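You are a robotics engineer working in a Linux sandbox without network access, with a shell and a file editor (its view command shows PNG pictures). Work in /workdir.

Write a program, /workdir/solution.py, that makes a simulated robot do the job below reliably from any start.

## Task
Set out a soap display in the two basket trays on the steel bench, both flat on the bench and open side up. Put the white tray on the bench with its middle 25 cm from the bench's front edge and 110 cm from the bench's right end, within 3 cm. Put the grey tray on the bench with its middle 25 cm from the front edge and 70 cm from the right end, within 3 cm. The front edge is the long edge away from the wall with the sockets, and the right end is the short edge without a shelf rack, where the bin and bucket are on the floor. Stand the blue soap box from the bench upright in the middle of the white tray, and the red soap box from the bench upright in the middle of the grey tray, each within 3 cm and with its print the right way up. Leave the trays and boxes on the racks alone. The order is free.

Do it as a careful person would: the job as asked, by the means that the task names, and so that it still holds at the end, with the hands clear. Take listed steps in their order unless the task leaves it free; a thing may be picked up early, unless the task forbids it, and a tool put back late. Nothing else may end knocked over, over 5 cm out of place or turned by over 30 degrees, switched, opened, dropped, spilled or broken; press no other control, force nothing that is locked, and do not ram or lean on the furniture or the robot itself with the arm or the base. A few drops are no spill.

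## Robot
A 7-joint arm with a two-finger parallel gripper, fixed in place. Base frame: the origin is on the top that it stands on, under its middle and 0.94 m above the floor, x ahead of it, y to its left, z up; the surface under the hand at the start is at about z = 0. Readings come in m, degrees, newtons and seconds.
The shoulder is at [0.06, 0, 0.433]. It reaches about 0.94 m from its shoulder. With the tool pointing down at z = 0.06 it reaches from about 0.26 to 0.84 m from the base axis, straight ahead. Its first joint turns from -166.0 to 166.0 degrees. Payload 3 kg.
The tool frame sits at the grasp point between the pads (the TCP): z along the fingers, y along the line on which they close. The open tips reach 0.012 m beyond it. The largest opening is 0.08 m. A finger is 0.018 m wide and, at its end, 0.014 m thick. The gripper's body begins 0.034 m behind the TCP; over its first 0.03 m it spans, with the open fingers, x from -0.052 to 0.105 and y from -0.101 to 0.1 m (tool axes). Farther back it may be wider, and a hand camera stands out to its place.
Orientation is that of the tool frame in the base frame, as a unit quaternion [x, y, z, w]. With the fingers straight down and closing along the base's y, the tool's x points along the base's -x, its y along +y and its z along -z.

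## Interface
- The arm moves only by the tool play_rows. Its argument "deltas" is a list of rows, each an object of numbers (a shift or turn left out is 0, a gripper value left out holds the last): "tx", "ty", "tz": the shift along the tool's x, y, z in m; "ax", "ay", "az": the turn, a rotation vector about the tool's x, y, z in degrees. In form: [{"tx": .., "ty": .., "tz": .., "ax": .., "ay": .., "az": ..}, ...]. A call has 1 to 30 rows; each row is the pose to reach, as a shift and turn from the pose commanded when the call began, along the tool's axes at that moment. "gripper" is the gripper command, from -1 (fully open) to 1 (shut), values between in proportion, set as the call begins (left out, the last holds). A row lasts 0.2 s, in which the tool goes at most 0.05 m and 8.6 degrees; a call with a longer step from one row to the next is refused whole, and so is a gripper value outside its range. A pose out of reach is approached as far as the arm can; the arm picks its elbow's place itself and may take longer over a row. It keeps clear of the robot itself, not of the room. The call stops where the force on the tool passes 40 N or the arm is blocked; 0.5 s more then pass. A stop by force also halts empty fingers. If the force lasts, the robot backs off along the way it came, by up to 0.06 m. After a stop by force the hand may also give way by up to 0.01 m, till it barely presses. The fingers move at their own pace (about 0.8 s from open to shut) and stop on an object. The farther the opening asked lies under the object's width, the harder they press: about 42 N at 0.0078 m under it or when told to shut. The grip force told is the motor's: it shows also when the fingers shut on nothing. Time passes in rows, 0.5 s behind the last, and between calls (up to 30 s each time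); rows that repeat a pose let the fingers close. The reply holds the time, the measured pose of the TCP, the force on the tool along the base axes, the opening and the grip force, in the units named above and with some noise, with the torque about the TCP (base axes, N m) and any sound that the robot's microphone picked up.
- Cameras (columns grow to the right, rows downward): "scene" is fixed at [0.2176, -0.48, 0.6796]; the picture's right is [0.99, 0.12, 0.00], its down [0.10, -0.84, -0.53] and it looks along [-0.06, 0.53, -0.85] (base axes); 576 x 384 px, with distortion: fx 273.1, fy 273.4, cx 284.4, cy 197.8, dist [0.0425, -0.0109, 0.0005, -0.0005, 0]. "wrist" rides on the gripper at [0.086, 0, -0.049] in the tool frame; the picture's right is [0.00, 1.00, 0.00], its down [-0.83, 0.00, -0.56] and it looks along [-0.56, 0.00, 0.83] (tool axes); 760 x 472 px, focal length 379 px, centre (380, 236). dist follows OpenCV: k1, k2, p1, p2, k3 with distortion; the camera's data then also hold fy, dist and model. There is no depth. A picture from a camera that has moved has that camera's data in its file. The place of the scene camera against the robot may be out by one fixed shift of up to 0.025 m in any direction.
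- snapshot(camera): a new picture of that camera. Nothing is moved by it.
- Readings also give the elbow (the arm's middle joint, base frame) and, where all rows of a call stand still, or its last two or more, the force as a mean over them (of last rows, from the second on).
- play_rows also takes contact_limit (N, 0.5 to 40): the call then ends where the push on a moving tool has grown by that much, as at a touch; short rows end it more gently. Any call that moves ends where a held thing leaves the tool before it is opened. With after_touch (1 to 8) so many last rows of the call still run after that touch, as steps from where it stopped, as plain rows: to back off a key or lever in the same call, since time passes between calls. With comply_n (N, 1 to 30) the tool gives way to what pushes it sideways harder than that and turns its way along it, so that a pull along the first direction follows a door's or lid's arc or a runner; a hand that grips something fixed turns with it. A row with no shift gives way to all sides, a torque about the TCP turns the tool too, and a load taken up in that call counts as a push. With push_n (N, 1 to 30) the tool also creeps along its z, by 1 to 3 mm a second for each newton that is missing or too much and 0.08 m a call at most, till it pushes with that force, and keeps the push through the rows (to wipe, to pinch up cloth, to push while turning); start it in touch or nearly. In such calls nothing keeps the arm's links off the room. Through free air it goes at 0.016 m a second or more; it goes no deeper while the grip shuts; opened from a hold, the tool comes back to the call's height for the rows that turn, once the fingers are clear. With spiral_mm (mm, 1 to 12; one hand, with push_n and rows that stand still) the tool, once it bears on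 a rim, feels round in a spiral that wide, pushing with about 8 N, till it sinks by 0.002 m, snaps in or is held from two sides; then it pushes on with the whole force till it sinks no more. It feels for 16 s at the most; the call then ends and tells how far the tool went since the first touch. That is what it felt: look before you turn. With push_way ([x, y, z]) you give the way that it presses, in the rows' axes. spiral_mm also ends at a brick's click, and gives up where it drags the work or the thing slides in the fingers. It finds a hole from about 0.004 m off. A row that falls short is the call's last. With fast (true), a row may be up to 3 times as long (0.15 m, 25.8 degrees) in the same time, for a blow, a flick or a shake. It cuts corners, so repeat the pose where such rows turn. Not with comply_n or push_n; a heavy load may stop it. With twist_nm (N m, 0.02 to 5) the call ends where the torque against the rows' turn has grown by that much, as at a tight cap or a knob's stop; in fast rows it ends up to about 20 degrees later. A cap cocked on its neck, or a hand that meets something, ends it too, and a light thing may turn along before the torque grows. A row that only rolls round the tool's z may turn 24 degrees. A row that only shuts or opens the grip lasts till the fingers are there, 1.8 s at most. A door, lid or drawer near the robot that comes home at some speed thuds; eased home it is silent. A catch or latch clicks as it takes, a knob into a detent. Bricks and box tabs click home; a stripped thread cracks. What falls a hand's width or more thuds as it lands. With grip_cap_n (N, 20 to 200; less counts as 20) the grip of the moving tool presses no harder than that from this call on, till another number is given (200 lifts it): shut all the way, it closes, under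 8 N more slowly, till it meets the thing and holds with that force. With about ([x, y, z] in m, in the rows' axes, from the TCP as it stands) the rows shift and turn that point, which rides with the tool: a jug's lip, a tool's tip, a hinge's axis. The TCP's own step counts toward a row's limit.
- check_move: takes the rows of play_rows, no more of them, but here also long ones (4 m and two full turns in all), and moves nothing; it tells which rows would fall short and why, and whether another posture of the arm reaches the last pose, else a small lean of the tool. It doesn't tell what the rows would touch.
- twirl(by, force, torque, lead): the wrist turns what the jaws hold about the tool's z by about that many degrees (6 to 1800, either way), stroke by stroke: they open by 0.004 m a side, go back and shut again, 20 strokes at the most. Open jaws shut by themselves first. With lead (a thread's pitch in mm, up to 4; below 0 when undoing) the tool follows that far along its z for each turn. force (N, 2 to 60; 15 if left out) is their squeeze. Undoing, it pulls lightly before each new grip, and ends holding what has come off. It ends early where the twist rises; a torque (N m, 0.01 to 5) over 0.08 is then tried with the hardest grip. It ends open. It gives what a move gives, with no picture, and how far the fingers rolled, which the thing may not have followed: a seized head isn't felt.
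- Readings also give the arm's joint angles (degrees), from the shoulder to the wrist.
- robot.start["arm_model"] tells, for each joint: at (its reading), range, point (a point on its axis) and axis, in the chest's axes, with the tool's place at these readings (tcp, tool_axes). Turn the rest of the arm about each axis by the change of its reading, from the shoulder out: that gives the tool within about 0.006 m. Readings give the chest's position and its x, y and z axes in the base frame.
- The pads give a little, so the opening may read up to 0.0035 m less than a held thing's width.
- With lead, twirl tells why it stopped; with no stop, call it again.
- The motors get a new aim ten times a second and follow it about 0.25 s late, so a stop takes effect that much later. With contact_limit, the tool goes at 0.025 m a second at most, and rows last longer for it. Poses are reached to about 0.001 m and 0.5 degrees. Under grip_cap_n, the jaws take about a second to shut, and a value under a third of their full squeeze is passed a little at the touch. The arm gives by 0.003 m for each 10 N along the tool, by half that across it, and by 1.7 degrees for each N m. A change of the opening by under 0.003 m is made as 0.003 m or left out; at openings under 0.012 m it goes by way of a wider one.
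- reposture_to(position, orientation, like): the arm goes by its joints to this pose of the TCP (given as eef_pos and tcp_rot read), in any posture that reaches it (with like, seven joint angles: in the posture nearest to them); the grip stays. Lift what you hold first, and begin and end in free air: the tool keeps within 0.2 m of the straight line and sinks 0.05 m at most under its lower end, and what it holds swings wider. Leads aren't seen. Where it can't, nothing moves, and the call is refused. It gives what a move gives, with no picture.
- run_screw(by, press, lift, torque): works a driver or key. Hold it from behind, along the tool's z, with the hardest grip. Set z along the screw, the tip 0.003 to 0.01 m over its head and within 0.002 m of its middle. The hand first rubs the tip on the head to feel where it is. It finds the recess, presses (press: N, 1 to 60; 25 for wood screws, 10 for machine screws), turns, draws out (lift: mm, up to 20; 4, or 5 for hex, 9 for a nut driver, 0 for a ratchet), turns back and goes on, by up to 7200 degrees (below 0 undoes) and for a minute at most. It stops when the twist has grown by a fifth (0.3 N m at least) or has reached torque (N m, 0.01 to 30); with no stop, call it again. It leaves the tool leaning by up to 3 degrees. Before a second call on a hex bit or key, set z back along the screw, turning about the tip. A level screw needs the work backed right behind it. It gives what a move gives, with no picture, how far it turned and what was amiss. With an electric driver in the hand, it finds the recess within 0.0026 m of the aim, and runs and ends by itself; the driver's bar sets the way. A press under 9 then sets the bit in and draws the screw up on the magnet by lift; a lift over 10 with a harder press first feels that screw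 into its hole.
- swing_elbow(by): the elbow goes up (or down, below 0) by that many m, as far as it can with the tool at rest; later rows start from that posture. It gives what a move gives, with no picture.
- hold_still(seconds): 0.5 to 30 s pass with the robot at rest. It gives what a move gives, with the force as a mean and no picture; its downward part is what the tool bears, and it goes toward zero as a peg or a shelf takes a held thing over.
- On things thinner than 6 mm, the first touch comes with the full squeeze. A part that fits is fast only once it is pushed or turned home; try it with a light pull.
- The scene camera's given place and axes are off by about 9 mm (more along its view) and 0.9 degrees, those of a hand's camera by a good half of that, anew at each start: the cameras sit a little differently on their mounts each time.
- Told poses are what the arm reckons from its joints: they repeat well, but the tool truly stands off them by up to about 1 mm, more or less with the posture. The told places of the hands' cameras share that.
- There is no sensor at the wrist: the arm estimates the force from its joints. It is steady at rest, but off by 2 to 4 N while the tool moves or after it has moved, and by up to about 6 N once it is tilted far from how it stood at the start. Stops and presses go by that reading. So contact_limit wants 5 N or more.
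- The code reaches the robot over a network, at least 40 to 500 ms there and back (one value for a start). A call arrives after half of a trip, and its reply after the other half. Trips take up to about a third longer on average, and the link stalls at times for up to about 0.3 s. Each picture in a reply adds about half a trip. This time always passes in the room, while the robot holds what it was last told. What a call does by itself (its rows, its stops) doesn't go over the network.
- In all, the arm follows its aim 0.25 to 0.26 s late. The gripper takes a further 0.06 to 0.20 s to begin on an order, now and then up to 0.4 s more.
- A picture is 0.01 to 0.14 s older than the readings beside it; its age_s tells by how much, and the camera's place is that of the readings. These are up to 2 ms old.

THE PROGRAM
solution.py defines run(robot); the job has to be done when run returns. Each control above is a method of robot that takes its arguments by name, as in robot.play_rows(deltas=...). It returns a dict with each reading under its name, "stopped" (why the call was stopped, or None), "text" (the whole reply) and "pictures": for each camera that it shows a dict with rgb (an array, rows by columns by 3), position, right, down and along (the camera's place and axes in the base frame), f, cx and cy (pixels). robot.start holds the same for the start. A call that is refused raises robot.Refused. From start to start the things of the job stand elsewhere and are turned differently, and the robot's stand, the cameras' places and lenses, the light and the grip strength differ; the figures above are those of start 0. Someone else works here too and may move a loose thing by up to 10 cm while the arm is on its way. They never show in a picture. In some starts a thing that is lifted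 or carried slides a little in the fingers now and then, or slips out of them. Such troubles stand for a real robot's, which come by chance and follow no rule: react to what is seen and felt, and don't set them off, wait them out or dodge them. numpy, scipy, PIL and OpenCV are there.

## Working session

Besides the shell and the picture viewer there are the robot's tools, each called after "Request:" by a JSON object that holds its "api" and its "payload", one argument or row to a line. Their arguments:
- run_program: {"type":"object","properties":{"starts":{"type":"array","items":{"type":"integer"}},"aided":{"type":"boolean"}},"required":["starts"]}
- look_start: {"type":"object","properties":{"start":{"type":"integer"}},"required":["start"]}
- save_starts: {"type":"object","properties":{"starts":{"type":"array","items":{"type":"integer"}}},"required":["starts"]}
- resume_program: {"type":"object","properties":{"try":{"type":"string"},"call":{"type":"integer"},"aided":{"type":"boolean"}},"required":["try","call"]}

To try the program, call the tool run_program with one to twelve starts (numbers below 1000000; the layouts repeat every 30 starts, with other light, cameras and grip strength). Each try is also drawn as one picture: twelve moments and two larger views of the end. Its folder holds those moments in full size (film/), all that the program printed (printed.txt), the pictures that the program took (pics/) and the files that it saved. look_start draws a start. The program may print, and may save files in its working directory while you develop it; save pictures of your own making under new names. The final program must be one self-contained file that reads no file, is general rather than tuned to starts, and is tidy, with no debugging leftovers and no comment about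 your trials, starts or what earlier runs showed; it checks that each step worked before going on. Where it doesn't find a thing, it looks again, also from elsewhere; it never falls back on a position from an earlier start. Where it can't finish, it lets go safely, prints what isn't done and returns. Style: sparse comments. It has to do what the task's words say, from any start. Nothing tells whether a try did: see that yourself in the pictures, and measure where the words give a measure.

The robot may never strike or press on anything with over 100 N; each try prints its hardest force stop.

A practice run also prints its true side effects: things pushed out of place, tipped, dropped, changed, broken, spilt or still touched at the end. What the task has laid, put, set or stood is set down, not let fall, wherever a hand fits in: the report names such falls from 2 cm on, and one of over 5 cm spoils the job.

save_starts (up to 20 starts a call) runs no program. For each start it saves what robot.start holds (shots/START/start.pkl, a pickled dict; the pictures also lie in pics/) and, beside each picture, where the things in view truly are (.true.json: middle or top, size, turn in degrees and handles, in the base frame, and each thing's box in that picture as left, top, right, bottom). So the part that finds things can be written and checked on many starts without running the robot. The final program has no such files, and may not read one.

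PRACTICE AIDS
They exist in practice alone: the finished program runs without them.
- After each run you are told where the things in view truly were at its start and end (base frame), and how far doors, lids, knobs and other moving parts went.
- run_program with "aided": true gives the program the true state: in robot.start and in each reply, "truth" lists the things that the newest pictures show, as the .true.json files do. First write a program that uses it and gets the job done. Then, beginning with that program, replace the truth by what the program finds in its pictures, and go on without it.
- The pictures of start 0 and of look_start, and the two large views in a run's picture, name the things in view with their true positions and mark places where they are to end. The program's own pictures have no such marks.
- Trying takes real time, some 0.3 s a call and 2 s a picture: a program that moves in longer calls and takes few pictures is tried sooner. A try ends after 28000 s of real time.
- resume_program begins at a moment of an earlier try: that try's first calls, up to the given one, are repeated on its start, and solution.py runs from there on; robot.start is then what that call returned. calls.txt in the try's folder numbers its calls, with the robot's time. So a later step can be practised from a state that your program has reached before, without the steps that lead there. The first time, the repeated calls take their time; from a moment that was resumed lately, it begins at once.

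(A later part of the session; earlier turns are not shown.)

View /workdir/view/m3.png

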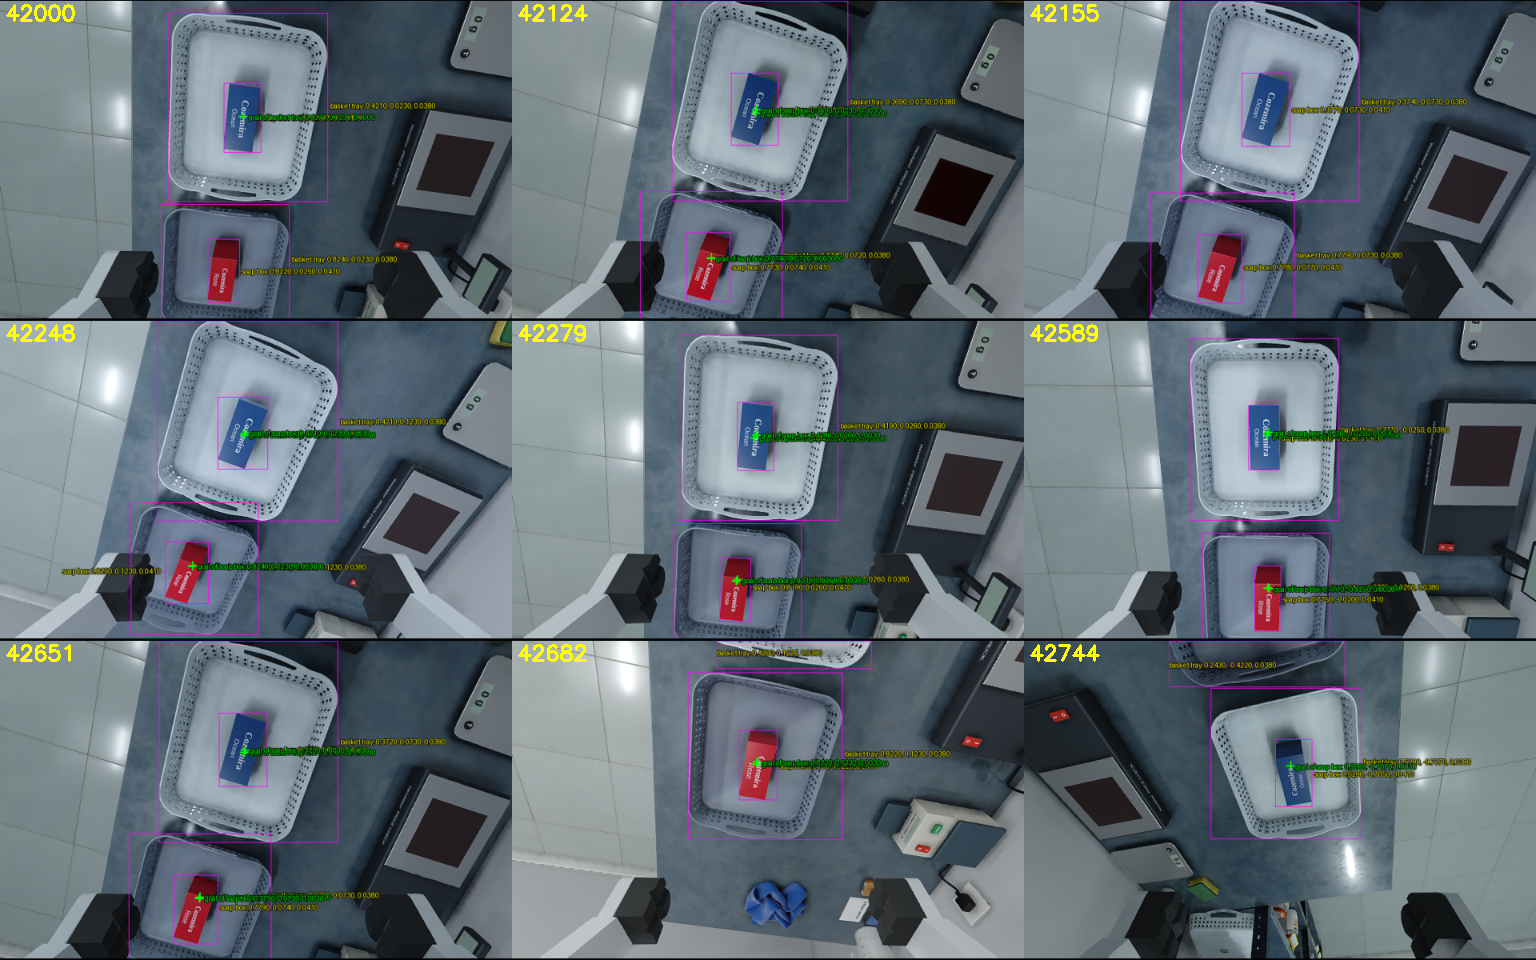

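View /workdir/view/m4.png

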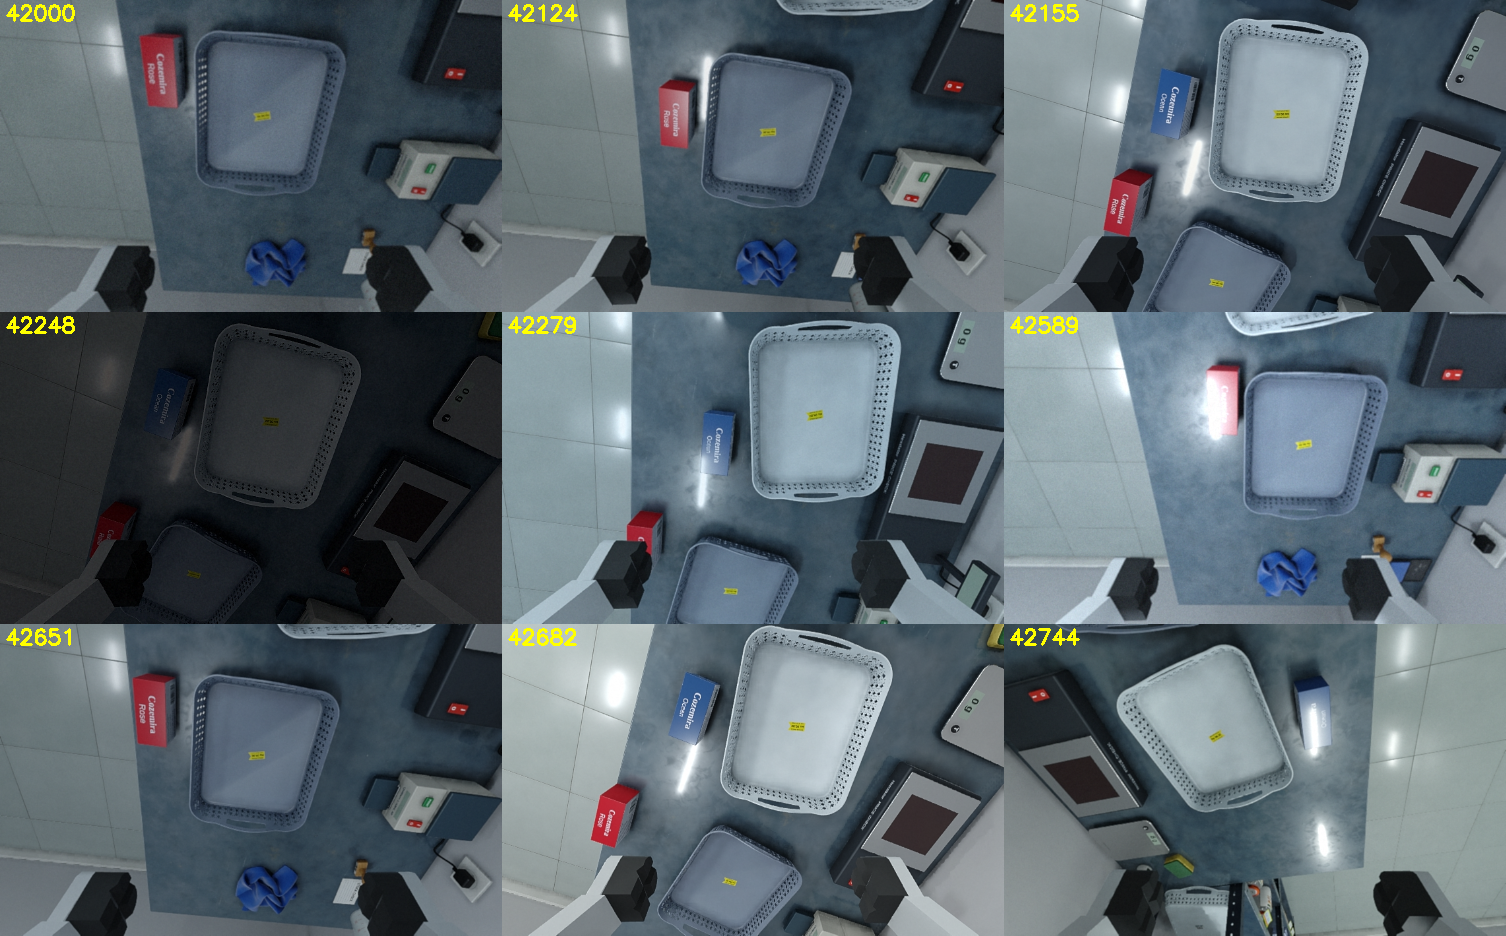

